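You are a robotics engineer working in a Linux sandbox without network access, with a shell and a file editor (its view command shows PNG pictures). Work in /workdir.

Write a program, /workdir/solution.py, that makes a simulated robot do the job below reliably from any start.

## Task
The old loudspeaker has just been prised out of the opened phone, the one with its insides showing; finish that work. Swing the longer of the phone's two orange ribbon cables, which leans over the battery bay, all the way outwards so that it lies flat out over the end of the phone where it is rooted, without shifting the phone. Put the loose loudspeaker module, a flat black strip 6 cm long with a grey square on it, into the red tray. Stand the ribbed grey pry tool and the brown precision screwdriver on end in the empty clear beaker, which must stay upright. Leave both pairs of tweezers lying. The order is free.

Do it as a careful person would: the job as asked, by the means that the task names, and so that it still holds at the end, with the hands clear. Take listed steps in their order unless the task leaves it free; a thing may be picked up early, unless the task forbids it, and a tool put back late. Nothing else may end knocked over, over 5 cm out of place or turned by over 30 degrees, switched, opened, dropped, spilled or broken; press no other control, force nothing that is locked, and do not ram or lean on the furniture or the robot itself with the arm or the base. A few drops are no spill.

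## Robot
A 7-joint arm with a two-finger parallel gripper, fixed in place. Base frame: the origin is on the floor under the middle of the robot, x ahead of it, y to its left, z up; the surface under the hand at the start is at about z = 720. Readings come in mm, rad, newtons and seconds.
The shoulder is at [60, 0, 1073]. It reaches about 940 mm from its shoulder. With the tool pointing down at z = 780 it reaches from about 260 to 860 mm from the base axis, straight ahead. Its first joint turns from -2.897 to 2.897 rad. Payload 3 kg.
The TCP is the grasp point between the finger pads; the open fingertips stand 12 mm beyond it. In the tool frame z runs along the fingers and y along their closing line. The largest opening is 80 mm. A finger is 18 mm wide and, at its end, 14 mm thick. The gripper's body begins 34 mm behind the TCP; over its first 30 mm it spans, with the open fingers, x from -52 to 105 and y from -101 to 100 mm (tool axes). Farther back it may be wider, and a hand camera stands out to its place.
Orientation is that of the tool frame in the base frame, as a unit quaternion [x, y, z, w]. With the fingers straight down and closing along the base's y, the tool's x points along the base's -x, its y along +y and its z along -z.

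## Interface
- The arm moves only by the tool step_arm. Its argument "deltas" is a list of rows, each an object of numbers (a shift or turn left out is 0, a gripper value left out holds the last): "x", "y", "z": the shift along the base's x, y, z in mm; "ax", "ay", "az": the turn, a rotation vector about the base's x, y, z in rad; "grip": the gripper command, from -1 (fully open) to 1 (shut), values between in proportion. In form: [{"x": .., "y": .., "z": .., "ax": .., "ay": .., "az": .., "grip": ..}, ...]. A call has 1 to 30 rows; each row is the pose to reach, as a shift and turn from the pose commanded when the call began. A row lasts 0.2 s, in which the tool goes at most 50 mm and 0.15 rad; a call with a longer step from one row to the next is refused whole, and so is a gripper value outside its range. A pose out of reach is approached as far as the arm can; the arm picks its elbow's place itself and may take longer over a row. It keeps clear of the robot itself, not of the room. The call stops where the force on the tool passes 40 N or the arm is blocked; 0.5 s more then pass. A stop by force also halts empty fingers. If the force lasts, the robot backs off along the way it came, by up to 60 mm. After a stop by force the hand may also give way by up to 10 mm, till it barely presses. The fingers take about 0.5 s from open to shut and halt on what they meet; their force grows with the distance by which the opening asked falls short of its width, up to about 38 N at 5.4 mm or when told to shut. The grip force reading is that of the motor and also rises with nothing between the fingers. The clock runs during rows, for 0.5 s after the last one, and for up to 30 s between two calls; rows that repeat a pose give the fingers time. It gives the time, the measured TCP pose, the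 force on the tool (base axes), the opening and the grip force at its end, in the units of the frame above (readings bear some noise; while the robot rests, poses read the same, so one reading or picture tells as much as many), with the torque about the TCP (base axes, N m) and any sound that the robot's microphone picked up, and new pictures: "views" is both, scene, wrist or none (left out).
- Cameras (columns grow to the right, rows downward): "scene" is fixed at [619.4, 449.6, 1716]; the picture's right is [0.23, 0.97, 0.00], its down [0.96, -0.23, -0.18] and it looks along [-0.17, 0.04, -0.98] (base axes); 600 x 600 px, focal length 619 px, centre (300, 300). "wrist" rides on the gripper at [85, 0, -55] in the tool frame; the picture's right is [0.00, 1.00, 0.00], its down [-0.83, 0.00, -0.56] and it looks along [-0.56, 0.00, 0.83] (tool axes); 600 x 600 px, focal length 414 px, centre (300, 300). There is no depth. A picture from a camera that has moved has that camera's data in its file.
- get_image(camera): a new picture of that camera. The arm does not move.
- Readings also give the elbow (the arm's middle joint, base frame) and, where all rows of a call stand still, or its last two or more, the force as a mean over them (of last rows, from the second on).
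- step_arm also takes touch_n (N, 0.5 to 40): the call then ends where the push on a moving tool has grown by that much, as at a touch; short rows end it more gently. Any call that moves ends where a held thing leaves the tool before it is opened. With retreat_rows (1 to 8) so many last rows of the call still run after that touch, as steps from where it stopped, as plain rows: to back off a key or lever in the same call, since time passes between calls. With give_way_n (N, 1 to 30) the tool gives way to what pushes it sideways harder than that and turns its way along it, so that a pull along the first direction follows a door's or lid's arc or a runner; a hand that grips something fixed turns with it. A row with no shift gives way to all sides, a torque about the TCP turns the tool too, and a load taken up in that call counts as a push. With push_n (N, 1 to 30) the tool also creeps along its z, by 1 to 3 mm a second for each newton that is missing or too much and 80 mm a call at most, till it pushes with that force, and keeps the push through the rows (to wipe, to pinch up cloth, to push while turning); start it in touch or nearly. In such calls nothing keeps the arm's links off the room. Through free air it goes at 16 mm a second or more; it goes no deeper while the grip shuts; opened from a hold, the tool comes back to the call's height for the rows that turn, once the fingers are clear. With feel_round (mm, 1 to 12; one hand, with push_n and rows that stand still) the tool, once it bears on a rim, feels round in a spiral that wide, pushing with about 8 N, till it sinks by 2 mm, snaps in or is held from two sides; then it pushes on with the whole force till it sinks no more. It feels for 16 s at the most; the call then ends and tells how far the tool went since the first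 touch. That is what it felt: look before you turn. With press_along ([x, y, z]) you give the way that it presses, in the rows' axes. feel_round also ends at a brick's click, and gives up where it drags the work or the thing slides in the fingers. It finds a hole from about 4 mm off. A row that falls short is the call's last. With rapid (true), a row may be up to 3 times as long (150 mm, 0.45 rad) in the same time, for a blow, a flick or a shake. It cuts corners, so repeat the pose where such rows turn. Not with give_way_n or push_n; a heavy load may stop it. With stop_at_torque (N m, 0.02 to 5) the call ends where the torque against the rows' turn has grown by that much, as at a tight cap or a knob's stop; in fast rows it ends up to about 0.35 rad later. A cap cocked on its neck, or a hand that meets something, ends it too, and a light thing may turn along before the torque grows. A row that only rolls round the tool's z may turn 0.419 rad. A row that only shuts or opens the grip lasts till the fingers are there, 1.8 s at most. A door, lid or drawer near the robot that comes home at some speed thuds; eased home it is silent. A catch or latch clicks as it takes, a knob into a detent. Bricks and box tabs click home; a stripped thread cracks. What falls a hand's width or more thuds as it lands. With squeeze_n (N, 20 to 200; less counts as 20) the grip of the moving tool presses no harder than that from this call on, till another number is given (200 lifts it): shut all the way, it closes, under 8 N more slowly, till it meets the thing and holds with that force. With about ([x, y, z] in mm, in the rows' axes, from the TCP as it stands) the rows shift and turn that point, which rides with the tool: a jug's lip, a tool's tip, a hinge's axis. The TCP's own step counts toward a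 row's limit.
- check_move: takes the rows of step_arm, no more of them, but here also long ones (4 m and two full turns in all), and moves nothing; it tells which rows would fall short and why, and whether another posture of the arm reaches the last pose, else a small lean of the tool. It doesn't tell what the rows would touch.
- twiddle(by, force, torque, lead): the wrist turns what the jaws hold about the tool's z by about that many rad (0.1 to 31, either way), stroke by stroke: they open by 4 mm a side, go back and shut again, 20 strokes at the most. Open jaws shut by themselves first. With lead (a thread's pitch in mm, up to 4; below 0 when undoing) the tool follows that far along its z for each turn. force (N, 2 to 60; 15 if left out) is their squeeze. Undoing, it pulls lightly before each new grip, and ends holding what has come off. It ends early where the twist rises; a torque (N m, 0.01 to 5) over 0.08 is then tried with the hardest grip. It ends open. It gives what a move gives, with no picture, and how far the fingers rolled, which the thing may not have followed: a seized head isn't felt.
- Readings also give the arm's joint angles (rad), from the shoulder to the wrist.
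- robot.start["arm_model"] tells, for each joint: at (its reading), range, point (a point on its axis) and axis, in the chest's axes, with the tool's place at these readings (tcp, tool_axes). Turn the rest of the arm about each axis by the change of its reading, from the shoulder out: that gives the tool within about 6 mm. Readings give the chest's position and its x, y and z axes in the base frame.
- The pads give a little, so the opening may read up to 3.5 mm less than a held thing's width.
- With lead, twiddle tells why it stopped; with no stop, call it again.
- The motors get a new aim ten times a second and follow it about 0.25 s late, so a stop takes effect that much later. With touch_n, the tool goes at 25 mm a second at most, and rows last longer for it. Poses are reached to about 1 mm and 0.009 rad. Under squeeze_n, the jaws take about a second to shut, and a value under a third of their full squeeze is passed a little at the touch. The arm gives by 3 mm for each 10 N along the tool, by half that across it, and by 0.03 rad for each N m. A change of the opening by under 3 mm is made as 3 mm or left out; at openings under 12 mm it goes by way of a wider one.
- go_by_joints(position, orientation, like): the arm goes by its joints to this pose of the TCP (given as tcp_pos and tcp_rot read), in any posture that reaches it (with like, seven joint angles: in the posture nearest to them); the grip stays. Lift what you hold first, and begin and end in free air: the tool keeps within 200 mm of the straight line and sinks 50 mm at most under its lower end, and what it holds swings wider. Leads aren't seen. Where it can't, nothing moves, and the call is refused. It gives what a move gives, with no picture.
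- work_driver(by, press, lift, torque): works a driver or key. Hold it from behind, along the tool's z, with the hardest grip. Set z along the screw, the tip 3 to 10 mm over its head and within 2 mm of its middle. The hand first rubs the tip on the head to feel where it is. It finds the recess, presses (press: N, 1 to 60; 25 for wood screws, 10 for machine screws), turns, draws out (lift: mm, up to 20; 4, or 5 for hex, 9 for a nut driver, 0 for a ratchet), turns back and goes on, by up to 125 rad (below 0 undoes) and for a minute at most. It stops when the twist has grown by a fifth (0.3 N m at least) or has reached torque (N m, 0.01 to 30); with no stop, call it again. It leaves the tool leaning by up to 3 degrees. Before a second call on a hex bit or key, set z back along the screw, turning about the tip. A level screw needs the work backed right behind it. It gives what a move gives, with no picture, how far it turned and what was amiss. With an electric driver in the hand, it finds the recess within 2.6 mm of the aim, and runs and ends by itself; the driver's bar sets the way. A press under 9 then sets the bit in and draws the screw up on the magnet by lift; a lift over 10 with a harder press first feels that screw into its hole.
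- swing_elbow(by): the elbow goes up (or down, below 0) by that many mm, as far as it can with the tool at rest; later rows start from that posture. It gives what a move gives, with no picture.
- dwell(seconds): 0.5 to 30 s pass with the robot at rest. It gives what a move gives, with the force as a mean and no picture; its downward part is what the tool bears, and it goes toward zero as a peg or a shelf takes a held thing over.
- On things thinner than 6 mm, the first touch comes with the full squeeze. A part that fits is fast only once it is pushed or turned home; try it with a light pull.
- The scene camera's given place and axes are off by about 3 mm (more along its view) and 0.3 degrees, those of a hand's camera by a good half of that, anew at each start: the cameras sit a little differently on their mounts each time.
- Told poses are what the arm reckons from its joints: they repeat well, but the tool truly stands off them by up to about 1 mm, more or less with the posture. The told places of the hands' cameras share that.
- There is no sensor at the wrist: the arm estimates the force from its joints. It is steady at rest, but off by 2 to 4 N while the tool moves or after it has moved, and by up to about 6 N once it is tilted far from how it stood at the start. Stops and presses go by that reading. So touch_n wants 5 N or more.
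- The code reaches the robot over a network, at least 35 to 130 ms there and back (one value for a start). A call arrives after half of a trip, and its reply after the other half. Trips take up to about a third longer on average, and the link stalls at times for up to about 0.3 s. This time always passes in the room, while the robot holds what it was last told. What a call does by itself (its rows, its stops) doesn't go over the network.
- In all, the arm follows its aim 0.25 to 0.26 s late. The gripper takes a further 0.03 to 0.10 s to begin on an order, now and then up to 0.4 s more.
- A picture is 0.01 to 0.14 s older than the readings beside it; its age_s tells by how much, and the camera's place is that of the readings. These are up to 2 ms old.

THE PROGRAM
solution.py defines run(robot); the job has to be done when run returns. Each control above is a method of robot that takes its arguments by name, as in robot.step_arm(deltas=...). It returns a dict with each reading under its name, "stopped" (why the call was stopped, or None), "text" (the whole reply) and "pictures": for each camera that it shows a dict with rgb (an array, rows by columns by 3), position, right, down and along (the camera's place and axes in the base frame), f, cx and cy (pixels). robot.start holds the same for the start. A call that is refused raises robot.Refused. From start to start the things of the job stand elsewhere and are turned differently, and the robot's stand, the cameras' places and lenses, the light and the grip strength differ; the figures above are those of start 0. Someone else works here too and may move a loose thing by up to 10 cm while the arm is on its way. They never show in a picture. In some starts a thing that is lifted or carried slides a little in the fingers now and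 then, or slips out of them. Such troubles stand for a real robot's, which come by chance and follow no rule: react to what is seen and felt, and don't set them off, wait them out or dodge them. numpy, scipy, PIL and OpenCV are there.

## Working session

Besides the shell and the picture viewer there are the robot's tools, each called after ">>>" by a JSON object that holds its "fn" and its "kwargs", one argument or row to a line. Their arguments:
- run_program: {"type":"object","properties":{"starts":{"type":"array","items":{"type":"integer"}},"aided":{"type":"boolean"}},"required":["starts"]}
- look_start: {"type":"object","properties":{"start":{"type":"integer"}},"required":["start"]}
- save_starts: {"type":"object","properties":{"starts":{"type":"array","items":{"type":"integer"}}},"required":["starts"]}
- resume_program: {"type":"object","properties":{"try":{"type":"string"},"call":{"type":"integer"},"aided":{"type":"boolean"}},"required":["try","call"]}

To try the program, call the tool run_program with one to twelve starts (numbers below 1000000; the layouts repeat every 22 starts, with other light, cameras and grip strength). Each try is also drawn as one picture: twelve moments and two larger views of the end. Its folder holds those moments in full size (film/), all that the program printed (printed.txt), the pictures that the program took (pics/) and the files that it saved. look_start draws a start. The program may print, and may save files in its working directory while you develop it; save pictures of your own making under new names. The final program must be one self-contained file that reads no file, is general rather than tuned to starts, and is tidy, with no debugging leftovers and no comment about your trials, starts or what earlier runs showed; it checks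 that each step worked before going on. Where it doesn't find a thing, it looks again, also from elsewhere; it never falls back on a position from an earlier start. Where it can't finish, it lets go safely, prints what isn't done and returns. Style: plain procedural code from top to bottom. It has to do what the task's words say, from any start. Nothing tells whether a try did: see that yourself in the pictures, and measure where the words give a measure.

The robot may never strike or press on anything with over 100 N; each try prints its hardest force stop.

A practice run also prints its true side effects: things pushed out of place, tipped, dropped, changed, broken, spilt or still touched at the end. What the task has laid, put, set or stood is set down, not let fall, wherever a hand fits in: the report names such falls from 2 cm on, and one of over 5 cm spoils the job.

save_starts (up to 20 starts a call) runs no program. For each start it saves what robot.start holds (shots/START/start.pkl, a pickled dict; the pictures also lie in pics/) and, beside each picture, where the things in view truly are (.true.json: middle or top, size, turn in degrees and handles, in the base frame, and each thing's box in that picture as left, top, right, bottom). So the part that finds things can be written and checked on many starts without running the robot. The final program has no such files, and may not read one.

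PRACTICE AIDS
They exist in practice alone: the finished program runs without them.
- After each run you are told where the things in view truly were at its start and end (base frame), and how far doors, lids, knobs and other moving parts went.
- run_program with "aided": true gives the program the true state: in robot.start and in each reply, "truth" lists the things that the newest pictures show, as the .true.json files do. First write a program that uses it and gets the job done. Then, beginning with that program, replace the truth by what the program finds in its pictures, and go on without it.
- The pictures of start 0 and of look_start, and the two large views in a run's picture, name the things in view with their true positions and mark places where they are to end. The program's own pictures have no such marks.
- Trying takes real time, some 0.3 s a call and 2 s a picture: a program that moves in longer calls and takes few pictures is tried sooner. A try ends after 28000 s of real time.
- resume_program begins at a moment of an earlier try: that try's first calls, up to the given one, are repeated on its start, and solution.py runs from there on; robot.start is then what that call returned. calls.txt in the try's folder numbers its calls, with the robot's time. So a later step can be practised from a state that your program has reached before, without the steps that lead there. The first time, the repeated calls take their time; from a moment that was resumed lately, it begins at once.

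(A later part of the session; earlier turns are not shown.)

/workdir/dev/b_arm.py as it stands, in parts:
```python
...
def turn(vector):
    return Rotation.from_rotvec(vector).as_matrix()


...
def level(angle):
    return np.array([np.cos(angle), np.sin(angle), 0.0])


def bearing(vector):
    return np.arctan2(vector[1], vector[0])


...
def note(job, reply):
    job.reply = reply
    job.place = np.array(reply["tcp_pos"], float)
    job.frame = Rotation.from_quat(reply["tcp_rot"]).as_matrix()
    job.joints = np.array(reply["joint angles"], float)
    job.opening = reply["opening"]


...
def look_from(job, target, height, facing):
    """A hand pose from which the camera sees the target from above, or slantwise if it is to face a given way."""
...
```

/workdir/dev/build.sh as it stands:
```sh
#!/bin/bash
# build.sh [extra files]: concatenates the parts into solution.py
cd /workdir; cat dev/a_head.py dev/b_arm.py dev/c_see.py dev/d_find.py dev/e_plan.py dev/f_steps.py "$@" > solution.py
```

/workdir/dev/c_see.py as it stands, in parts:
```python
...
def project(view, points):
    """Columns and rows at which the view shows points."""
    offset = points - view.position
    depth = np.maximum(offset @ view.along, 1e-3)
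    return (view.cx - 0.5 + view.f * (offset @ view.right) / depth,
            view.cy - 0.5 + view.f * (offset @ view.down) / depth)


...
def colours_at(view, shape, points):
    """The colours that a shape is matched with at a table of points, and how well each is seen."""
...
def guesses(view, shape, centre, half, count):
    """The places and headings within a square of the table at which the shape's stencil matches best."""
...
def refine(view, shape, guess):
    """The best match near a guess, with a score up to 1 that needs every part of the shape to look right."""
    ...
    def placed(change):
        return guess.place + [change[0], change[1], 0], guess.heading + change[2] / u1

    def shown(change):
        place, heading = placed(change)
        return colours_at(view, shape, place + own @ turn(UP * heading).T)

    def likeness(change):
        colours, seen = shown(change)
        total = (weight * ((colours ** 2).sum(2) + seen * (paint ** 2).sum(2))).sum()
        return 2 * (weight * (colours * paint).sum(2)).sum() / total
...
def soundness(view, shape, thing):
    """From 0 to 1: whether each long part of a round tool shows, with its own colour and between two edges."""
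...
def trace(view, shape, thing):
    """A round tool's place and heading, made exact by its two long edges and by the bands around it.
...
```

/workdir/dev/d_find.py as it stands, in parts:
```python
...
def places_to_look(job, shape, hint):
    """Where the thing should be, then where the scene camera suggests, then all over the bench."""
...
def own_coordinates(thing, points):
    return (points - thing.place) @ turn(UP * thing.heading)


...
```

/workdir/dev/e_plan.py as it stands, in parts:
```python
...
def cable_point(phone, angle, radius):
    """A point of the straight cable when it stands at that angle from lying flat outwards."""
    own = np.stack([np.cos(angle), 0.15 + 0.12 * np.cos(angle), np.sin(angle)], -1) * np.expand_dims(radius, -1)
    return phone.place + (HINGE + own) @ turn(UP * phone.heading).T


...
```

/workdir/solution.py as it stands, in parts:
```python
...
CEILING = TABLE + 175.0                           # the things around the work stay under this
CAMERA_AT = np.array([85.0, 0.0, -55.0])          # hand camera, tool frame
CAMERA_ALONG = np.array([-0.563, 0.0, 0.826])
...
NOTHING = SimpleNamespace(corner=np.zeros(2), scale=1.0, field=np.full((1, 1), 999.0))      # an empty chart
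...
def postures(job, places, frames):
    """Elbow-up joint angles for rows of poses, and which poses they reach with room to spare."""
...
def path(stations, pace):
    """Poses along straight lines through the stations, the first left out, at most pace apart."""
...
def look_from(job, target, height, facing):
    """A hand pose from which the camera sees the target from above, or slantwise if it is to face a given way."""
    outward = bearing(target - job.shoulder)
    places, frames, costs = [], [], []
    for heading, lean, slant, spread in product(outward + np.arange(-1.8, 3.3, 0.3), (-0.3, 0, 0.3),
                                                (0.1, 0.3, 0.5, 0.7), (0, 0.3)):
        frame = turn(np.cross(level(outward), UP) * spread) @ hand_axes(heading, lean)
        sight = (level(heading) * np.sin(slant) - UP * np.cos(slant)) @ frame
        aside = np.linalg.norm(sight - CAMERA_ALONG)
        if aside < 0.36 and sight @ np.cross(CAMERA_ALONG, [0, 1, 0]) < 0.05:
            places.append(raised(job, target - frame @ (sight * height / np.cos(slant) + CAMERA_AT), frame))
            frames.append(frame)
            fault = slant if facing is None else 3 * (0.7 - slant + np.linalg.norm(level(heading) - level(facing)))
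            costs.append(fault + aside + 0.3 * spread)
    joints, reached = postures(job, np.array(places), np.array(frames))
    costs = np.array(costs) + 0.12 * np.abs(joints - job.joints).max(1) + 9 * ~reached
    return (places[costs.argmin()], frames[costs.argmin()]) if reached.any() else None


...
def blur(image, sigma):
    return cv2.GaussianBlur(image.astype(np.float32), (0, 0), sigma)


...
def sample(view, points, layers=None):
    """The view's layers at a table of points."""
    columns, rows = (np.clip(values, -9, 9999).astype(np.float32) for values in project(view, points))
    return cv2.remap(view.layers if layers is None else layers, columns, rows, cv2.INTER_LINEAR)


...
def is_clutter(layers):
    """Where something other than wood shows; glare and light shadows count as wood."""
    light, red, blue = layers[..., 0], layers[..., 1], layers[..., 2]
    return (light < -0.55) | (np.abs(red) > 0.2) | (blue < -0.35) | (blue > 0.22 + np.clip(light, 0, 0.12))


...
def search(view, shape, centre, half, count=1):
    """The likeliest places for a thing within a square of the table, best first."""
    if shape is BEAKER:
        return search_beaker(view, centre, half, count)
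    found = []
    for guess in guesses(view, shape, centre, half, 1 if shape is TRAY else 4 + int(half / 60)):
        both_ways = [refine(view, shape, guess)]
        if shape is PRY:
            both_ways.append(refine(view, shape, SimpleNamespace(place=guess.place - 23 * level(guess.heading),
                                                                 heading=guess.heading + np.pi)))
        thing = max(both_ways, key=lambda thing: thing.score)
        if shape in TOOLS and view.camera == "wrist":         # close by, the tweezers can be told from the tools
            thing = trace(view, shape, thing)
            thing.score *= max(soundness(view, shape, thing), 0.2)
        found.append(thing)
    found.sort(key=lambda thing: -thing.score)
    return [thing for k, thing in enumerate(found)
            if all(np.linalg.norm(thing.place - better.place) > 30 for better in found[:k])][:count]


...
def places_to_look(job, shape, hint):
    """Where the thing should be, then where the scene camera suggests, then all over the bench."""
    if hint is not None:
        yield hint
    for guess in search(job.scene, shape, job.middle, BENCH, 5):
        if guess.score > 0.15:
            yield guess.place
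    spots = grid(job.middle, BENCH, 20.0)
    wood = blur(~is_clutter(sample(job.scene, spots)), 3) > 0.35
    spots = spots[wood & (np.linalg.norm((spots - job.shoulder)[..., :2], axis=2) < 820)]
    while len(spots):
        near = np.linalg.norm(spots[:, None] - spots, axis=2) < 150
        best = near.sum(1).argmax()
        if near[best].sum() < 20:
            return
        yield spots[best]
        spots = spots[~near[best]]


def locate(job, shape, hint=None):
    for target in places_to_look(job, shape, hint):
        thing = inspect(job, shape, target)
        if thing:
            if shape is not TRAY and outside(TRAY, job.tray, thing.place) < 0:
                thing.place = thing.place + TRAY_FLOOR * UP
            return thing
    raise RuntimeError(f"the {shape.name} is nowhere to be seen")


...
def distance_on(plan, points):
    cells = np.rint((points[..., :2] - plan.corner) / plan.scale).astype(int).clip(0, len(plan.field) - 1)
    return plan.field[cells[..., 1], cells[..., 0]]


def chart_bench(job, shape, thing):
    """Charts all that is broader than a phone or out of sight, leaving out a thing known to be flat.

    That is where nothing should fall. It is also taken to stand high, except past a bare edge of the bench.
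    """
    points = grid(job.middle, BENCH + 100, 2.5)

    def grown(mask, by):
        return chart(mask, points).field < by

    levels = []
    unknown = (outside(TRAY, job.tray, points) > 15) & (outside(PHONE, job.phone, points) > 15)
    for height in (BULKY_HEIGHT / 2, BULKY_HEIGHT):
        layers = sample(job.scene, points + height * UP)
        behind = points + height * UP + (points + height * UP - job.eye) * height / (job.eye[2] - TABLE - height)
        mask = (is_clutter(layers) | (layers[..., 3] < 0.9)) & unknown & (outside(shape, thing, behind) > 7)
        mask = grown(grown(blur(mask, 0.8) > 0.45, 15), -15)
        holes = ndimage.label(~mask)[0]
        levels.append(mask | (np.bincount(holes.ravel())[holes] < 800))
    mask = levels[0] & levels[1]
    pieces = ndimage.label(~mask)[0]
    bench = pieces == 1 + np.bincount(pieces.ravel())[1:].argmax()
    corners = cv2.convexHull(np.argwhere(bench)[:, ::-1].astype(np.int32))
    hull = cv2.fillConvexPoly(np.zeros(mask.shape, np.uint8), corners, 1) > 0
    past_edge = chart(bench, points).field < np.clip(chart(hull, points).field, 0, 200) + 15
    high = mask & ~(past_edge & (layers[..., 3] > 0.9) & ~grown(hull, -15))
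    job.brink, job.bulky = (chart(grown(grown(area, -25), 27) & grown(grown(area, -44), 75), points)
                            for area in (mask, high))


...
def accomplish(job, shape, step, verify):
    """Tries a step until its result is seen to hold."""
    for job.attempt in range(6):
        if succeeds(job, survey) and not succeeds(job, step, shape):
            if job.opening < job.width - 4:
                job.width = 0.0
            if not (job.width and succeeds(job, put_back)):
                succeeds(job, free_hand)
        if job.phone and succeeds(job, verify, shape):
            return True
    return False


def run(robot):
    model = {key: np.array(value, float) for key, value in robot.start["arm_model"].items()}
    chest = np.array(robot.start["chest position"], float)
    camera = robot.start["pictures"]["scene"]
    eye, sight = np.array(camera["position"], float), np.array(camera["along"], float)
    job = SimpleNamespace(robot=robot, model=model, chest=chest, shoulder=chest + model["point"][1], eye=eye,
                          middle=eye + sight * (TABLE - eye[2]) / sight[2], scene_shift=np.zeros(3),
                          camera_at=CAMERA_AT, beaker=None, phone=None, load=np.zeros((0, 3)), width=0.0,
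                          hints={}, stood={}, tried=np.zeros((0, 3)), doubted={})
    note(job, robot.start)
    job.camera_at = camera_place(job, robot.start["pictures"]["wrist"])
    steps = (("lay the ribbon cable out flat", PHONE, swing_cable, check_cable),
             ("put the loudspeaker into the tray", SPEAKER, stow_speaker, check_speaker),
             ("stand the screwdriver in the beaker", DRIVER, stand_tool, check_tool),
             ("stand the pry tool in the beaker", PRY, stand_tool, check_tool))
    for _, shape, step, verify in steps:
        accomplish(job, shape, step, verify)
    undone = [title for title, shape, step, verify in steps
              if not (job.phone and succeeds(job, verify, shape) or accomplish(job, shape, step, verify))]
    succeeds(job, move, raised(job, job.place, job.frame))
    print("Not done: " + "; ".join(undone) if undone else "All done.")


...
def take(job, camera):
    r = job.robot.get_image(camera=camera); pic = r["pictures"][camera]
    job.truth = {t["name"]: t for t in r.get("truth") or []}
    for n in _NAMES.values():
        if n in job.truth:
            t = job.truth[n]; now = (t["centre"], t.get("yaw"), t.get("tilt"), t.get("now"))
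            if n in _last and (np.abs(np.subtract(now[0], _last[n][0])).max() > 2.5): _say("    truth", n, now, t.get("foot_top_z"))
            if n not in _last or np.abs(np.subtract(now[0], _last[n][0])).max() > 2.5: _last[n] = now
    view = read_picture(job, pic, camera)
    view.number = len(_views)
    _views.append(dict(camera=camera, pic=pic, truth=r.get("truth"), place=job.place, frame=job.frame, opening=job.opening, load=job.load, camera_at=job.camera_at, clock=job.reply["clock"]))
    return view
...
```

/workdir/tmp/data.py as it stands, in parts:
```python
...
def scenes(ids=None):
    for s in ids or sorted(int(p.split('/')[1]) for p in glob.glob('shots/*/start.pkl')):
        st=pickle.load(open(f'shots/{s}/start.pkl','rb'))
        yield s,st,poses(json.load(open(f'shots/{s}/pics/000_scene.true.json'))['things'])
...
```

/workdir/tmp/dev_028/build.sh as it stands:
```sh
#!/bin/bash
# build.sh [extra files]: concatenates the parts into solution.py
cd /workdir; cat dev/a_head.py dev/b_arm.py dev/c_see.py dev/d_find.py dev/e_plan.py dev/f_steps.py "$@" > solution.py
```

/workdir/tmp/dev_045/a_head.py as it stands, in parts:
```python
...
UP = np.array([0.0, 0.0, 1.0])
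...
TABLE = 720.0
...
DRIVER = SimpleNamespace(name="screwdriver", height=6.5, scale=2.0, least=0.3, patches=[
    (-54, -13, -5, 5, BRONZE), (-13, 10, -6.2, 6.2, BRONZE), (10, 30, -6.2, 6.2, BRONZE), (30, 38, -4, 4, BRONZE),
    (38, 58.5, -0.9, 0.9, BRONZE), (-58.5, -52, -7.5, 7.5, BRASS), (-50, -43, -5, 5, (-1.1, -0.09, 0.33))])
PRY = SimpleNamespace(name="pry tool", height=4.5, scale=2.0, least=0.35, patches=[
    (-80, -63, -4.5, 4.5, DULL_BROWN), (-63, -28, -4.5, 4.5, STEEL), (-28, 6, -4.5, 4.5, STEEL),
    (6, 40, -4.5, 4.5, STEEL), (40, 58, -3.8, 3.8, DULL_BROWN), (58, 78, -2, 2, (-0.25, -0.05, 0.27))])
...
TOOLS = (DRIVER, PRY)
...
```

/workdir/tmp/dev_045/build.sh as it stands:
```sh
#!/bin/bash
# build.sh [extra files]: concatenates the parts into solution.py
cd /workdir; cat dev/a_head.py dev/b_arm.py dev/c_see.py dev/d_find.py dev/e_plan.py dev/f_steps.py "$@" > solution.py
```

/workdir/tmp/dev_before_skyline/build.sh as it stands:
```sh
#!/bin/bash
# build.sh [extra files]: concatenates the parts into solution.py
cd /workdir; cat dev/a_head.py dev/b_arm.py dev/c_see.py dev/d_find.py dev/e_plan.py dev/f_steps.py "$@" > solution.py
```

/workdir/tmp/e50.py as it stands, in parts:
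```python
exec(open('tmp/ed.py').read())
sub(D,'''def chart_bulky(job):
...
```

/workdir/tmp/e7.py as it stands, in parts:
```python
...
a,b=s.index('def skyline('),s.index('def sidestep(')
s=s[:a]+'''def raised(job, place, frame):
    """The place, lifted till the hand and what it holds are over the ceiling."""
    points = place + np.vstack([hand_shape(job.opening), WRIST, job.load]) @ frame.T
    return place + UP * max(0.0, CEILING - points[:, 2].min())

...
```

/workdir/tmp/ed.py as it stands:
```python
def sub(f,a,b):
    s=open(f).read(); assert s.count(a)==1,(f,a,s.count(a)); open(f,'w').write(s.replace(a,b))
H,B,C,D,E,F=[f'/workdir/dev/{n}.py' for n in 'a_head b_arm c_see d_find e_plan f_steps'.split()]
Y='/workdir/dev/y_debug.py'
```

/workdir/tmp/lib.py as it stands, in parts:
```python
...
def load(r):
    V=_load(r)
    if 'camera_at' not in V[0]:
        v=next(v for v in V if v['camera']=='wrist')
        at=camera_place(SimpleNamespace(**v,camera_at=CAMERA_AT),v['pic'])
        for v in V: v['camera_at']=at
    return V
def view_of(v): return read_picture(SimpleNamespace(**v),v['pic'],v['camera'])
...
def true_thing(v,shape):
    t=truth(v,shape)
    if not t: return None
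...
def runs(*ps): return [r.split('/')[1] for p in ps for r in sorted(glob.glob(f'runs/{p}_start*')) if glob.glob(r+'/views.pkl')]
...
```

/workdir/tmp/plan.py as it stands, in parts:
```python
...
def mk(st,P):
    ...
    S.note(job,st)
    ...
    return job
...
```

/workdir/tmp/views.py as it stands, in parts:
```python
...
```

View /workdir/tmp/a.png

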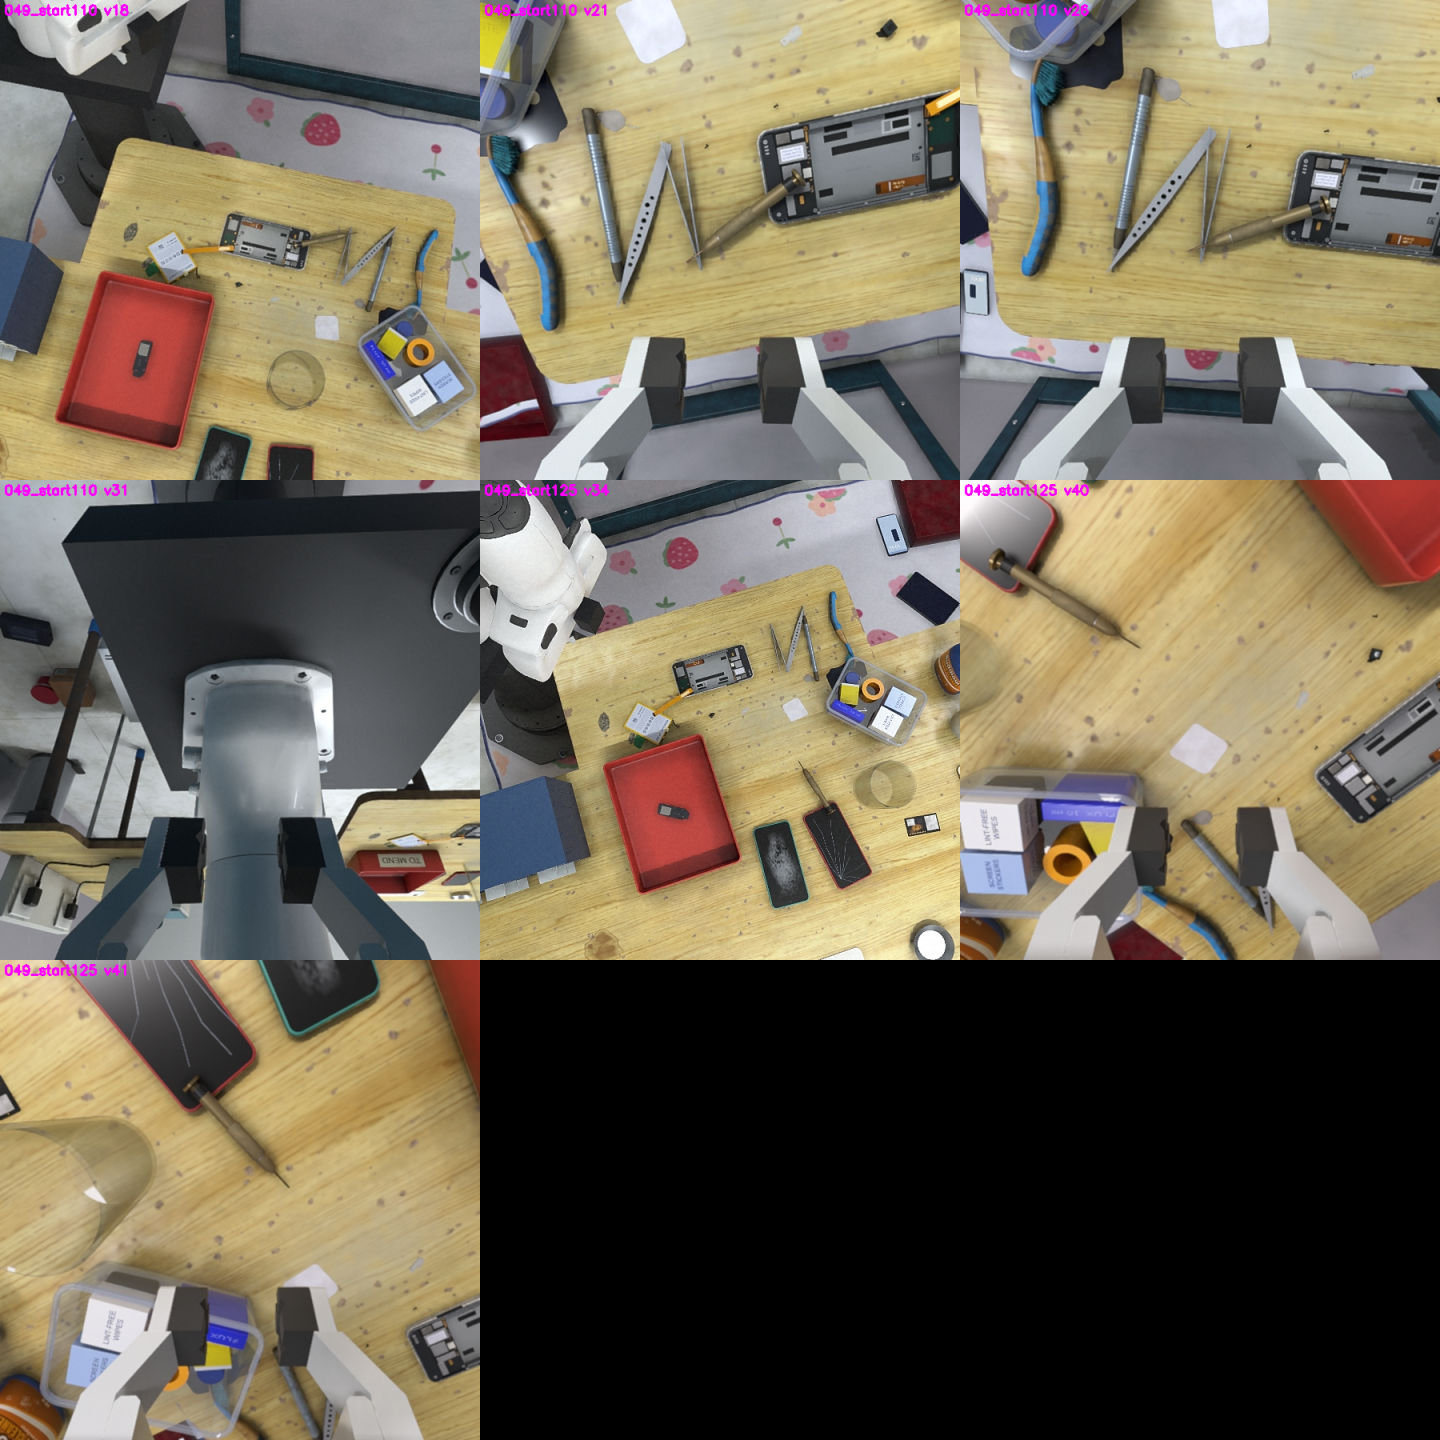

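```bash
cd /workdir; cat > tmp/cand.py <<'EOF'
exec(open('tmp/lib.py').read())
import re
part=int(sys.argv[1]); out=[]
rs=runs('049','048','04[0-4]','03[5-7]')[part::2]
for r in rs:
    L=open(f'runs/{r}/log.txt').read(); ids=re.findall(r'search (screwdriver|pry tool) v(\d+) wrist',L)
    if not ids: continue
    V=load(r)
    if len(ids)>45: ids=ids[:45]
    for name,i in ids:
        v=V[int(i)]
        if not v['truth']: continue
        shape=DRIVER if name=='screwdriver' else PRY; view=view_of(v); t=true_thing(v,shape)
        c=view.position+view.along*(TABLE-view.position[2])/view.along[2]
        for guess in guesses(view,shape,c,150,6):
            both=[refine(view,shape,guess)]
            if shape is PRY: both.append(refine(view,shape,SimpleNamespace(place=guess.place-23*level(guess.heading),heading=guess.heading+np.pi)))
            th=max(both,key=lambda t:t.score); th=trace(view,shape,th); s=soundness(view,shape,th)
            e=own_coordinates(th,t.place)[:2] if t else np.array([999,999])
            dh=abs((th.heading-t.heading+np.pi)%(2*np.pi)-np.pi) if t else 9
            out.append((r,int(i),name,th.score,s,e[0],e[1],dh))
    del V
pickle.dump(out,open(f'tmp/cand{part}.pkl','wb'))
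EOF
time (timeout 560 python3 tmp/cand.py 0 & timeout 560 python3 tmp/cand.py 1; wait); ls -la tmp/cand*.pkl
```

```text
-rw-r--r-- 1 agent agent  56076 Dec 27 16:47 tmp/cand0.pkl
-rw-r--r-- 1 agent agent  53600 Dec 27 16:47 tmp/cand1.pkl
-rw-r--r-- 1 agent agent 145029 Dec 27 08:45 tmp/cands.pkl
real	3m33.860s
user	6m21.936s
sys	0m10.874s
```

```bash
cd /workdir; python3 - <<'EOF'
import pickle,numpy as np
D=pickle.load(open('tmp/cand0.pkl','rb'))+pickle.load(open('tmp/cand1.pkl','rb'))
for name in ('screwdriver','pry tool'):
    d=[x for x in D if x[2]==name]
    pos=[x for x in d if abs(x[5])<8 and abs(x[6])<3 and x[7]<0.15]
    near=[x for x in d if x not in pos and abs(x[5])<60 and abs(x[6])<6 and (x[7]<0.2 or x[7]>2.9)]
    neg=[x for x in d if x not in pos and x not in near]
    print(name,len(pos),len(near),len(neg))
    f=lambda x:'%s:%d %.2f*%.2f'%(x[0].replace('_start','/'),x[1],x[3],x[4])
    print(' weakest true:',' | '.join(f(x) for x in sorted(pos,key=lambda x:x[3]*max(x[4],.2))[:16]))
    print(' misplaced   :',' | '.join(f(x)+' e%.0f,%.1f'%(x[5],x[7]) for x in sorted(near,key=lambda x:-x[3]*max(x[4],.2))[:10]))
    print(' false       :',' | '.join(f(x) for x in sorted(neg,key=lambda x:-x[3]*max(x[4],.2))[:10]))
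    print(' false sound :',' | '.join(f(x) for x in sorted(neg,key=lambda x:-x[4])[:8]))
EOF
```

```text
screwdriver 56 125 581
 weakest true: 049/125:82 0.19*1.00 | 049/125:41 0.21*1.00 | 049/125:62 0.23*1.00 | 049/125:61 0.46*1.00 | 049/125:81 0.49*1.00 | 048/127:14 0.49*1.00 | 044/13:17 0.50*1.00 | 049/125:40 0.50*1.00 | 044/13:17 0.50*1.00 | 048/134:11 0.51*1.00 | 049/120:29 0.51*1.00 | 044/4:18 0.51*1.00 | 044/5:15 0.52*1.00 | 044/4:13 0.52*1.00 | 048/126:14 0.53*1.00 | 049/117:29 0.53*1.00
 misplaced   : 049/110:51 0.32*1.00 e-18,0.0 | 049/110:52 0.32*0.87 e-15,0.0 | 049/110:74 0.36*0.65 e-25,0.0 | 049/110:35 0.36*0.59 e-21,0.0 | 049/110:26 0.32*0.66 e-13,0.0 | 049/110:73 0.36*0.57 e-23,0.0 | 049/110:60 0.33*0.61 e-17,0.1 | 049/110:34 0.28*0.66 e-24,0.1 | 049/114:16 0.24*0.74 e-41,0.0 | 044/4:15 0.18*1.00 e-13,0.0
 false       : 048/126:11 0.39*0.56 | 041/8:27 0.38*0.56 | 041/8:27 0.38*0.56 | 049/110:51 0.37*0.56 | 049/110:19 0.35*0.59 | 049/125:40 0.34*0.56 | 048/123:14 0.38*0.48 | 041/8:26 0.39*0.44 | 049/110:41 0.30*0.56 | 041/8:26 0.39*0.43
 false sound : 048/134:14 0.10*1.00 | 049/119:40 0.09*1.00 | 048/131:14 0.14*0.87 | 049/110:21 0.17*0.87 | 049/110:63 0.14*0.87 | 049/125:49 0.10*0.83 | 049/110:59 0.09*0.72 | 049/110:72 0.09*0.72
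pry tool 169 4 175
 weakest true: 049/120:51 0.31*1.00 | 049/120:51 0.31*1.00 | 049/120:52 0.32*1.00 | 044/4:26 0.78*0.75 | 044/4:26 0.78*0.75 | 044/4:26 0.78*0.75 | 049/119:71 0.61*1.00 | 049/119:71 0.61*1.00 | 049/119:71 0.61*1.00 | 049/119:68 0.65*1.00 | 049/119:68 0.65*1.00 | 048/127:38 0.67*1.00 | 048/127:38 0.67*1.00 | 048/127:38 0.67*1.00 | 048/127:30 0.67*1.00 | 048/127:30 0.67*1.00
 misplaced   : 049/117:43 0.68*1.00 e-23,3.1 | 049/117:43 0.68*1.00 e-23,3.1 | 049/117:43 0.68*1.00 e-23,3.1 | 049/120:51 0.30*1.00 e-25,3.1
 false       : 048/127:38 0.38*0.38 | 048/127:27 0.24*0.56 | 048/127:38 0.37*0.32 | 048/134:20 0.21*0.56 | 049/120:43 0.51*0.00 | 049/120:43 0.51*0.00 | 049/120:43 0.51*0.00 | 049/119:68 0.50*0.00 | 049/119:68 0.50*0.00 | 049/117:43 0.50*0.00
 false sound : 049/120:43 0.15*0.56 | 048/127:27 0.24*0.56 | 048/134:20 0.21*0.56 | 048/127:38 0.38*0.38 | 048/127:38 0.37*0.32 | 049/110:101 0.03*0.24 | 049/119:57 0.27*0.12 | 044/4:29 0.35*0.02
```

```bash
cd /workdir; grep -B1 -A6 "v43 wrist" runs/049_start117/log.txt | cut -c1-140; cp dev/c_see.py tmp/c_see_049.py; python3 - <<'EOF'
exec(open('tmp/ed.py').read())
sub(C,'''        place, heading = placed(change)
        return colours_at(view, shape, place + own @ turn(UP * heading).T)
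''','''        place, heading = placed(change)
        colours, seen = colours_at(view, shape, place + own @ turn(UP * heading).T)
        if shape in TOOLS and view.camera == "wrist":         # it may lie partly on something dark
            colours[(parts < 6) & (colours[..., 0] < -0.6)] *= 0.3
        return colours, seen
''')
EOF
cat > tmp/cstat.py <<'EOF'
import pickle,numpy as np,sys
D=pickle.load(open('tmp/cand0.pkl','rb'))+pickle.load(open('tmp/cand1.pkl','rb'))
k=float(sys.argv[1]); sc=lambda x:x[3]*max(x[4],.2)**k
for name in ('screwdriver','pry tool'):
    d=list({(x[0],x[1],round(x[3],2),round(x[4],2)):x for x in D if x[2]==name}.values())
    pos=[x for x in d if abs(x[5])<8 and abs(x[6])<3 and x[7]<0.15]
    near=[x for x in d if x not in pos and abs(x[5])<60 and abs(x[6])<6 and (x[7]<0.2 or x[7]>2.9)]
    neg=[x for x in d if x not in pos and x not in near]
    best={(x[0],x[1]):0 for x in d}
    for x in pos: best[x[0],x[1]]=max(best[x[0],x[1]],sc(x))
    near=[x for x in near if sc(x)>best[x[0],x[1]]]
    print(name,len(pos),len(near),len(neg))
    f=lambda x:'%s:%d %.2f*%.2f'%(x[0].replace('_start','/'),x[1],x[3],x[4])
    print(' weakest true:',' | '.join(f(x) for x in sorted(pos,key=sc)[:12]))
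    print(' misplaced   :',' | '.join(f(x)+' e%.0f,%.1f'%(x[5],x[7]) for x in sorted(near,key=lambda x:-sc(x))[:8]))
    print(' false       :',' | '.join(f(x) for x in sorted(neg,key=lambda x:-sc(x))[:8]))
EOF
(timeout 560 python3 tmp/cand.py 0 & timeout 560 python3 tmp/cand.py 1; wait); python3 tmp/cstat.py 2
```

```text
  441   search pry tool v42 scene 0.64 0.52 0.25 0.16 0.14 [376.1 634.9] 533 err [ 0.1 -0.1]
  455   search pry tool v43 wrist 0.68 [399.  631.1] 353 err [-23.3   1. ]
  455   plan 3.5 [ 99.   99.    7.5 -14.6   1.5] z [   1    5 -100] roll -0.05 [375.1 633.7 733.1] {'opening': 19.65, 'final': 0.0}
  473   confirm pry tool v44 0.79 [-2.   0.5] 0.005 err [-21.3   0.5]
  480   lower 0.2 touch [-0.2, -0.4, 0.2]
  481   grip 0.0 -> 7.8 36.2 [0.78, 1.02, 0.39, 1.48, -0.49, 0.69, -1.65]
  481   sound pry tool v45 0.56 err [-21.3   0.4]
  484   plan 1.1 [ 99.   99.    7.9 -12.5   4.5] z [   5    1 -100] roll -0.05 [258.8 550.3 733.2] {'opening': 23.0}
screwdriver 86 25 543
 weakest true: 049/117:29 0.49*1.00 | 048/127:14 0.49*1.00 | 048/127:14 0.50*1.00 | 044/13:17 0.51*1.00 | 049/117:29 0.51*1.00 | 049/120:29 0.52*1.00 | 044/5:18 0.52*1.00 | 044/4:18 0.53*1.00 | 044/5:15 0.53*1.00 | 048/135:14 0.53*1.00 | 044/13:17 0.53*1.00 | 048/126:14 0.54*1.00
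 misplaced   : 049/110:51 0.44*1.00 e-17,0.0 | 049/110:40 0.45*0.91 e-12,0.0 | 049/110:52 0.46*0.89 e-15,0.0 | 049/110:21 0.46*0.77 e-12,0.0 | 049/110:35 0.48*0.63 e-22,0.0 | 049/110:26 0.43*0.66 e-13,0.0 | 049/125:82 0.35*0.73 e13,0.0 | 049/110:34 0.41*0.67 e-21,0.0
 false       : 049/110:19 0.44*0.60 | 048/127:21 0.25*0.75 | 049/125:16 0.45*0.56 | 049/110:51 0.41*0.56 | 041/8:26 0.41*0.56 | 049/110:21 0.17*0.87 | 048/126:11 0.41*0.56 | 041/8:27 0.40*0.56
pry tool 68 1 135
 weakest true: 044/4:26 0.80*0.75 | 049/120:51 0.57*1.00 | 049/120:51 0.58*1.00 | 049/120:52 0.60*1.00 | 049/119:68 0.67*1.00 | 048/127:30 0.68*1.00 | 049/119:71 0.69*1.00 | 049/117:35 0.70*1.00 | 048/127:38 0.71*1.00 | 049/119:57 0.71*1.00 | 049/114:35 0.71*1.00 | 037/108:2 0.71*1.00
 misplaced   : 049/117:43 0.71*1.00 e-24,3.1
 false       : 048/127:27 0.24*0.56 | 048/134:20 0.21*0.56 | 048/127:38 0.53*0.35 | 048/127:38 0.53*0.34 | 049/120:43 0.15*0.56 | 044/4:29 0.36*0.35 | 049/114:43 0.57*0.00 | 049/120:43 0.53*0.00
```

```bash
cd /workdir; python3 - <<'EOF'
exec(open('tmp/ed.py').read())
sub(C,'''            thing.score *= max(soundness(view, shape, thing), 0.2)
''','''            thing.score *= max(soundness(view, shape, thing) ** 2, 0.2)
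''')
sub(D,'''    wood = blur(~is_clutter(sample(job.scene, spots)), 3) > 0.35
    spots = spots[wood & (np.linalg.norm((spots - job.shoulder)[..., :2], axis=2) < 820)]
''','''    layers = sample(job.scene, spots)
    wood = blur(~is_clutter(layers) * layers[..., 3], 3) > 0.35
    spots = spots[wood & (spots[..., 0] > FRONT) & (np.linalg.norm((spots - job.shoulder)[..., :2], axis=2) < 820)]
''')
sub(B,'''    joints, reached = postures(job, np.array(places), np.array(frames))
    costs = np.array(costs)''','''    joints, reached = postures(job, np.array(places), np.array(frames))
    reached &= np.array(places)[:, 0] > FRONT
    costs = np.array(costs)''')
sub(H,'''CAMERA_AT = np''','''FRONT = 170.0                                     # the hand keeps ahead of this x: the room behind it is unknown
CAMERA_AT = np''')
sub(F,'''            if job.opening < job.width - 4:
                job.width = 0.0
''','''            if job.opening < job.width - 4:
                job.width, job.hints[shape.name] = 0.0, job.place
''')
EOF
cat > tmp/front.py <<'EOF'
import glob,pickle,numpy as np,sys
sys.path.insert(0,'tmp')
for r in sorted(glob.glob('runs/04[89]_start*/views.pkl')+glob.glob('runs/03[5-7]_start*/views.pkl')):
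    V=pickle.load(open(r,'rb')); p=np.array([v['place'] for v in V]); k=p[:,0].argmin(); print(r[5:17],np.round(p[k]),V[k]['camera'],end=' | ')
EOF
python3 tmp/front.py; dev/build.sh;  awk 'length>120' solution.py
```

```text
035_start103 [ 387.   44. 1012.] scene | Traceback (most recent call last):
  File "/workdir/tmp/front.py", line 4, in <module>
    V=pickle.load(open(r,'rb')); p=np.array([v['place'] for v in V]); k=p[:,0].argmin(); print(r[5:17],np.round(p[k]),V[k]['camera'],end=' | ')
                                                                        ~^^^^^
IndexError: too many indices for array: array is 1-dimensional, but 2 were indexed
```

```bash
cd /workdir; sed -i "s/V=pickle.load(open(r,'rb')); p=np.array(\[v\['place'\] for v in V\]); k/V=pickle.load(open(r,'rb')); p=np.array([v['place'] for v in V]+[[999,0,0]]); V.append({'camera':''}); k/" tmp/front.py; python3 tmp/front.py | tr '|' '\n' | sed 's/\[/ /' | sort -k2 -n | head -8; grep -E "search (screwdriver|pry tool|loudspeaker) .* wrist" runs/049_start1{14,17,19,20}/log.txt | awk '{for(i=1;i<=NF;i++) if($i=="wrist") print $(i+1)}' | sort -n | head -12 | tr '\n' ' '
```

```text
 049_start110  -195.  -11.  942.] wrist 
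 
 037_start108   64. 454. 909.] wrist 
 048_start123   178.  307. 1013.] scene 
 049_start114   202.  298. 1013.] scene 
 048_start126  214. 498. 909.] wrist 
 048_start121   244.  274. 1011.] scene 
 049_start125   246. -345.  908.] wrist 
0.02 0.06 0.10 0.10 0.10 0.11 0.13 0.31 0.32 0.53 0.53 0.53 
```

```bash
cd /workdir; cat > tmp/looks.py <<'EOF'
import sys; sys.path.insert(0,'tmp')
from plan import *
for s,st,P in scenes(range(22)):
    model={k:np.array(v,float) for k,v in st['arm_model'].items()}; chest=np.array(st['chest position'],float)
    job=NS(model=model,chest=chest,shoulder=chest+model['point'][1],load=np.zeros((0,3)),width=0); S.note(job,st)
    ph=th(P,'phone'); out=[]
    for aside in (-1.57,1.57,-2.2,0.95):
        p=S.look_from(job,S.cable_point(ph,0.0,30.0),230,ph.heading+aside)
        out.append('-' if p is None else 'x%.0f m%.1f'%(p[0][0],abs((S.bearing(p[1]@S.CAMERA_ALONG)-ph.heading-aside+np.pi)%(2*np.pi)-np.pi)))
    for k in ('phone','speaker','driver','pry','tray','beaker'):
        p=S.look_from(job,th(P,k).place,360 if k=='tray' else 250,None); out.append('-' if p is None else '%.0f'%p[0][0])
    print(s,' | '.join(out))
EOF
python3 tmp/looks.py
```

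```text
0 x524 m0.1 | x332 m0.0 | x494 m0.1 | x353 m0.0 | 384 | 568 | 471 | 432 | 599 | 645
1 x585 m0.0 | x460 m0.1 | x535 m0.1 | x521 m0.1 | 548 | 668 | 689 | 688 | 549 | 754
2 x524 m0.0 | x332 m0.1 | x504 m0.0 | x344 m0.1 | 384 | 555 | 468 | 430 | 819 | 661
3 x523 m0.1 | x332 m0.0 | x498 m0.1 | x349 m0.0 | 424 | 560 | 473 | 432 | 665 | 646
4 x524 m0.1 | x333 m0.1 | x509 m0.1 | x357 m0.1 | 384 | 557 | 471 | 431 | 654 | 646
5 x473 m0.1 | x282 m0.0 | x449 m0.1 | x298 m0.1 | 375 | 511 | 422 | 383 | 570 | 540
6 x574 m0.1 | x383 m0.1 | x559 m0.1 | x407 m0.1 | 479 | 607 | 519 | 480 | 660 | 627
7 x474 m0.1 | x282 m0.0 | x445 m0.1 | x307 m0.2 | 373 | 509 | 421 | 383 | 783 | 605
8 x524 m0.1 | x333 m0.1 | x509 m0.1 | x357 m0.1 | 384 | 557 | 470 | 431 | 825 | 659
9 x574 m0.1 | x448 m0.0 | x521 m0.1 | x506 m0.3 | 547 | 665 | 698 | 704 | 656 | 763
10 x474 m0.1 | x282 m0.0 | x445 m0.1 | x307 m0.2 | 385 | 476 | 428 | 388 | 738 | 612
11 x574 m0.0 | x382 m0.1 | x555 m0.0 | x411 m0.1 | 478 | 605 | 519 | 479 | 699 | 692
12 x524 m0.0 | x332 m0.1 | x504 m0.0 | x344 m0.1 | 384 | 526 | 476 | 437 | 638 | 623
13 x524 m0.0 | x332 m0.1 | x504 m0.0 | x344 m0.1 | 419 | 555 | 469 | 430 | 678 | 639
14 x424 m0.0 | x233 m0.1 | x407 m0.1 | x258 m0.1 | 328 | 464 | 375 | 335 | 571 | 558
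15 x574 m0.1 | x448 m0.0 | x521 m0.1 | x506 m0.3 | 550 | 663 | 685 | 673 | 575 | 894
16 x424 m0.0 | x233 m0.1 | x407 m0.1 | x259 m0.1 | 328 | 464 | 375 | 335 | 722 | 557
17 x524 m0.1 | x332 m0.0 | x494 m0.1 | x353 m0.0 | 423 | 559 | 472 | 432 | 804 | 611
18 x624 m0.0 | x432 m0.1 | x606 m0.0 | x460 m0.1 | 527 | 656 | 568 | 529 | 777 | 655
19 x574 m0.1 | x382 m0.1 | x551 m0.1 | x397 m0.1 | 467 | 603 | 517 | 478 | 812 | 691
20 x406 m0.0 | x310 m0.1 | x431 m0.0 | x239 m0.1 | 244 | 373 | 214 | 170 | 674 | 248
21 x574 m0.1 | x382 m0.0 | x544 m0.2 | x403 m0.0 | 472 | 609 | 521 | 492 | 765 | 642
```

```bash
cd /workdir; python3 - <<'EOF'
exec(open('tmp/ed.py').read())
sub(D,'''    wood = blur(~is_clutter(layers) * layers[..., 3], 3) > 0.35
    spots = spots[wood & (spots[..., 0] > FRONT) & (np.linalg.norm((spots - job.shoulder)[..., :2], axis=2) < 820)]
''','''    pieces = ndimage.label(blur(~is_clutter(layers) * layers[..., 3], 2) > 0.45)[0]
    reach = np.linalg.norm((spots - job.shoulder)[..., :2], axis=2)
    spots = spots[(pieces == 1 + np.bincount(pieces.ravel())[1:].argmax()) & (reach > 330) & (reach < 820)]
''')
sub(B,'''    reached &= np.array(places)[:, 0] > FRONT
''','')
sub(H,'''FRONT = 170.0                                     # the hand keeps ahead of this x: the room behind it is unknown
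''','')
EOF
dev/build.sh; cat > tmp/spots.py <<'EOF'
import sys; sys.path.insert(0,'tmp')
from plan import *
ims=[]
for s,st,P in scenes(range(22)):
    job=mk(st,P); im=st['pictures']['scene']['rgb'][...,::-1].copy()
    real=S.search; S.search=lambda *a,**k:[]
    for t in S.places_to_look(job,S.DRIVER,None):
        c,r=S.project(job.scene,t); cv2.circle(im,(int(c),int(r)),12,(255,0,0),-1)
        p=S.look_from(job,t,250,None)
        if p: c2,r2=S.project(job.scene,p[0]*[1,1,0]+[0,0,720]); cv2.line(im,(int(c),int(r)),(int(c2),int(r2)),(255,0,255),4)
    S.search=real
    ims.append(cv2.resize(im,(260,260),interpolation=cv2.INTER_AREA))
while len(ims)%6: ims.append(0*ims[0])
cv2.imwrite('tmp/a.png',np.vstack([np.hstack(ims[i:i+6]) for i in range(0,len(ims),6)]))
EOF
python3 tmp/spots.py
```

```text
(no output)
```

View /workdir/tmp/a.png

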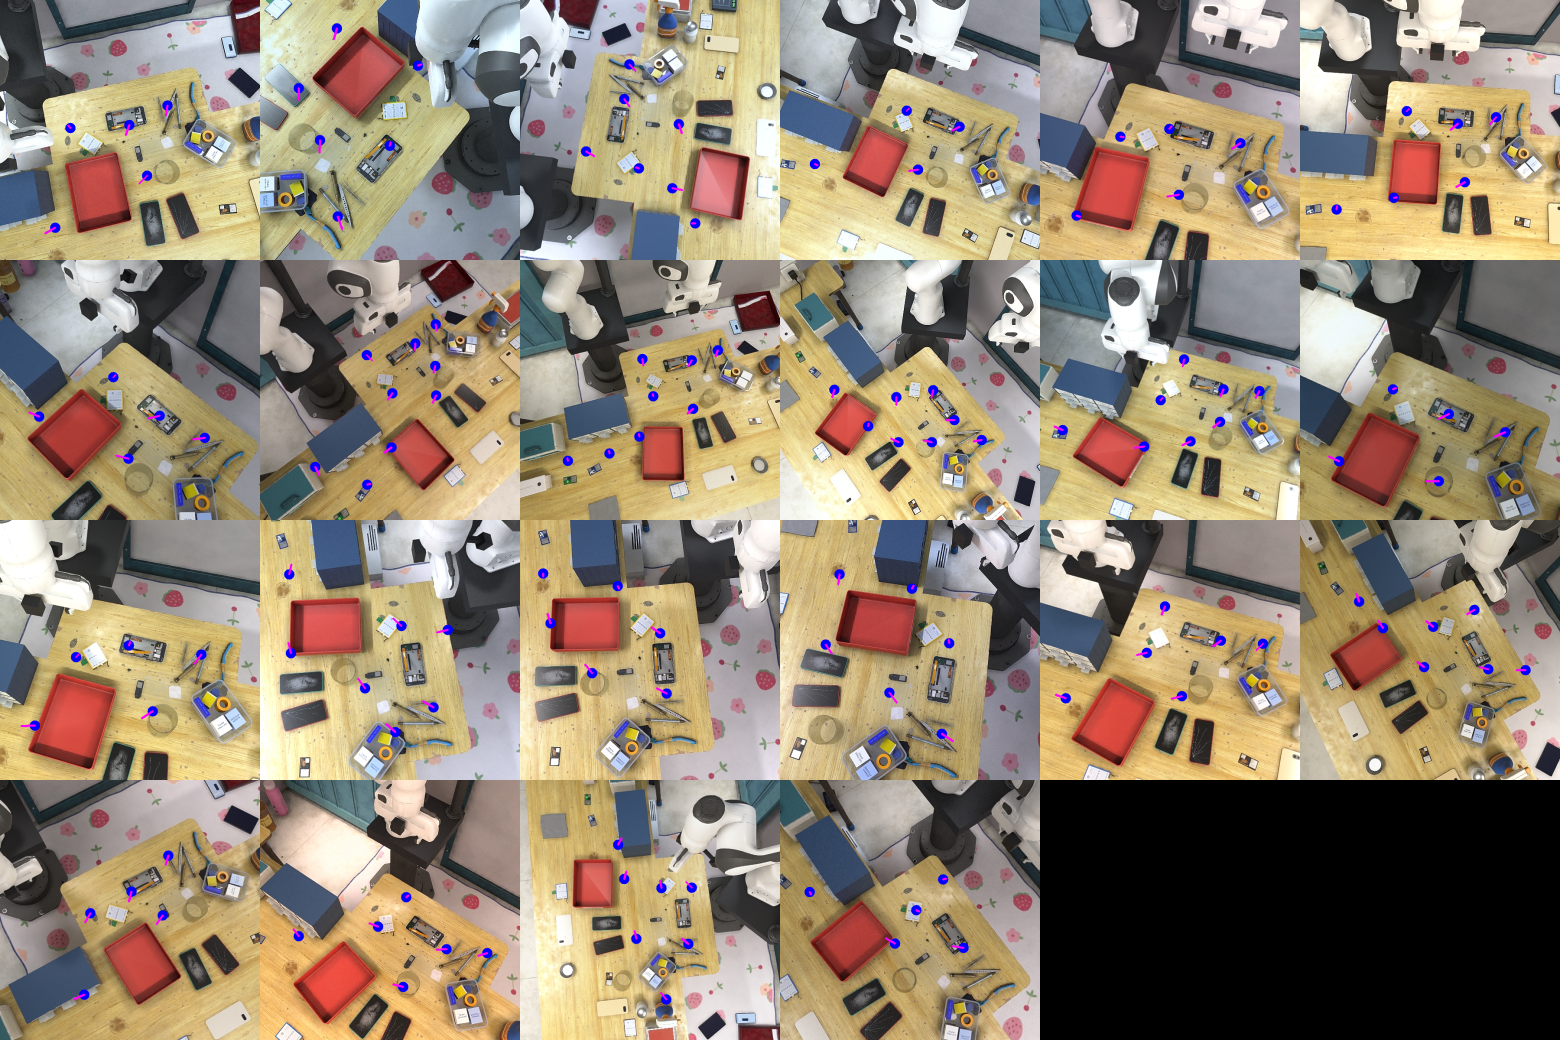

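```bash
cd /workdir; python3 - <<'EOF'
import json,glob
tall={}
for f in glob.glob('shots/*/pics/*scene.true.json'):
    for k,v in json.load(open(f)).items():
        if isinstance(v,list):
            for t in v:
                if isinstance(t,dict) and t.get('foot_top_z') and t['foot_top_z'][1]>850 and t['foot_top_z'][0]<730: tall[t['name']]=(t['foot_top_z'][1]-720)
print(tall)
exec(open('tmp/ed.py').read())
sub(D,'''    spots = spots[(pieces == 1 + np.bincount(pieces.ravel())[1:].argmax()) & (reach > 330) & (reach < 820)]
''','''    bench = pieces == 1 + np.bincount(pieces.ravel())[1:].argmax()
    spots = spots[bench & (reach > 330) & (reach < 880) & (distance_on(job.bulky, spots) > 80)]
''')
sub(F,'''                          hints={}, stood={},''','''                          bulky=NOTHING, hints={}, stood={},''')
EOF
dev/build.sh; awk 'length>120' solution.py; python3 tmp/spots.py; python3 -c "
import cv2; im=cv2.imread('tmp/a.png'); cv2.imwrite('tmp/a.png',im[520:])"
```

```text
{'small parts cabinet': 156.0}
```

View /workdir/tmp/a.png

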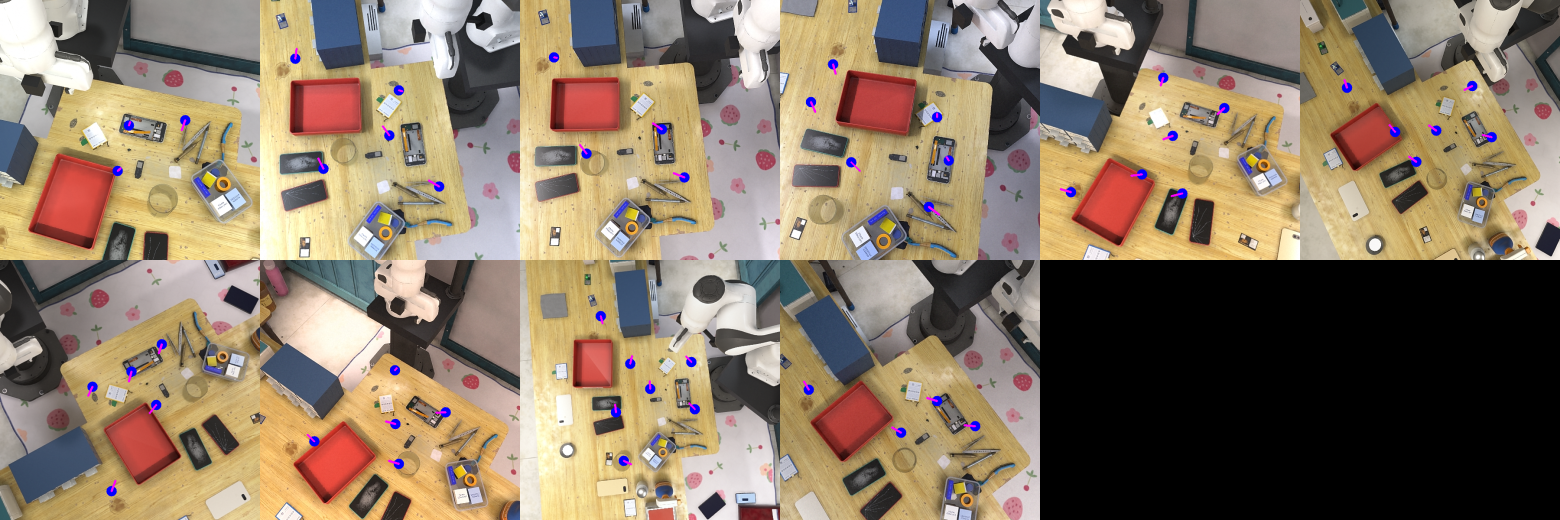

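```bash
cd /workdir; python3 - <<'EOF'
exec(open('tmp/ed.py').read())
s=open(D).read()
a=s.index('    reach = np.linalg.norm((spots - job.shoulder)'); b=s.index('def locate(')
s=s[:a]+'''    spots = spots[pieces == 1 + np.bincount(pieces.ravel())[1:].argmax()]
    reach = np.linalg.norm((spots - job.shoulder)[:, :2], axis=1)
    targets = spots[(reach > 330) & (reach < 880) & (distance_on(job.bulky, spots) > 80)]
    unseen = np.linalg.norm(targets[:, None] - spots[reach < 920], axis=2) < 140
    while unseen.sum(1).max(initial=0) > 20:
        best = unseen.sum(1).argmax()
        yield targets[best]
        unseen = unseen[:, ~unseen[best]]


'''+s[b:]
open(D,'w').write(s)
EOF
dev/build.sh; awk 'length>120' solution.py; python3 tmp/spots.py; python3 -c "
import cv2; im=cv2.imread('tmp/a.png'); cv2.imwrite('tmp/a.png',im[520:])"; cp solution.py tmp/solution_050.py; python3 -m pyflakes solution.py 2>&1 | head
```

```text
python3.13: No module named pyflakes
```

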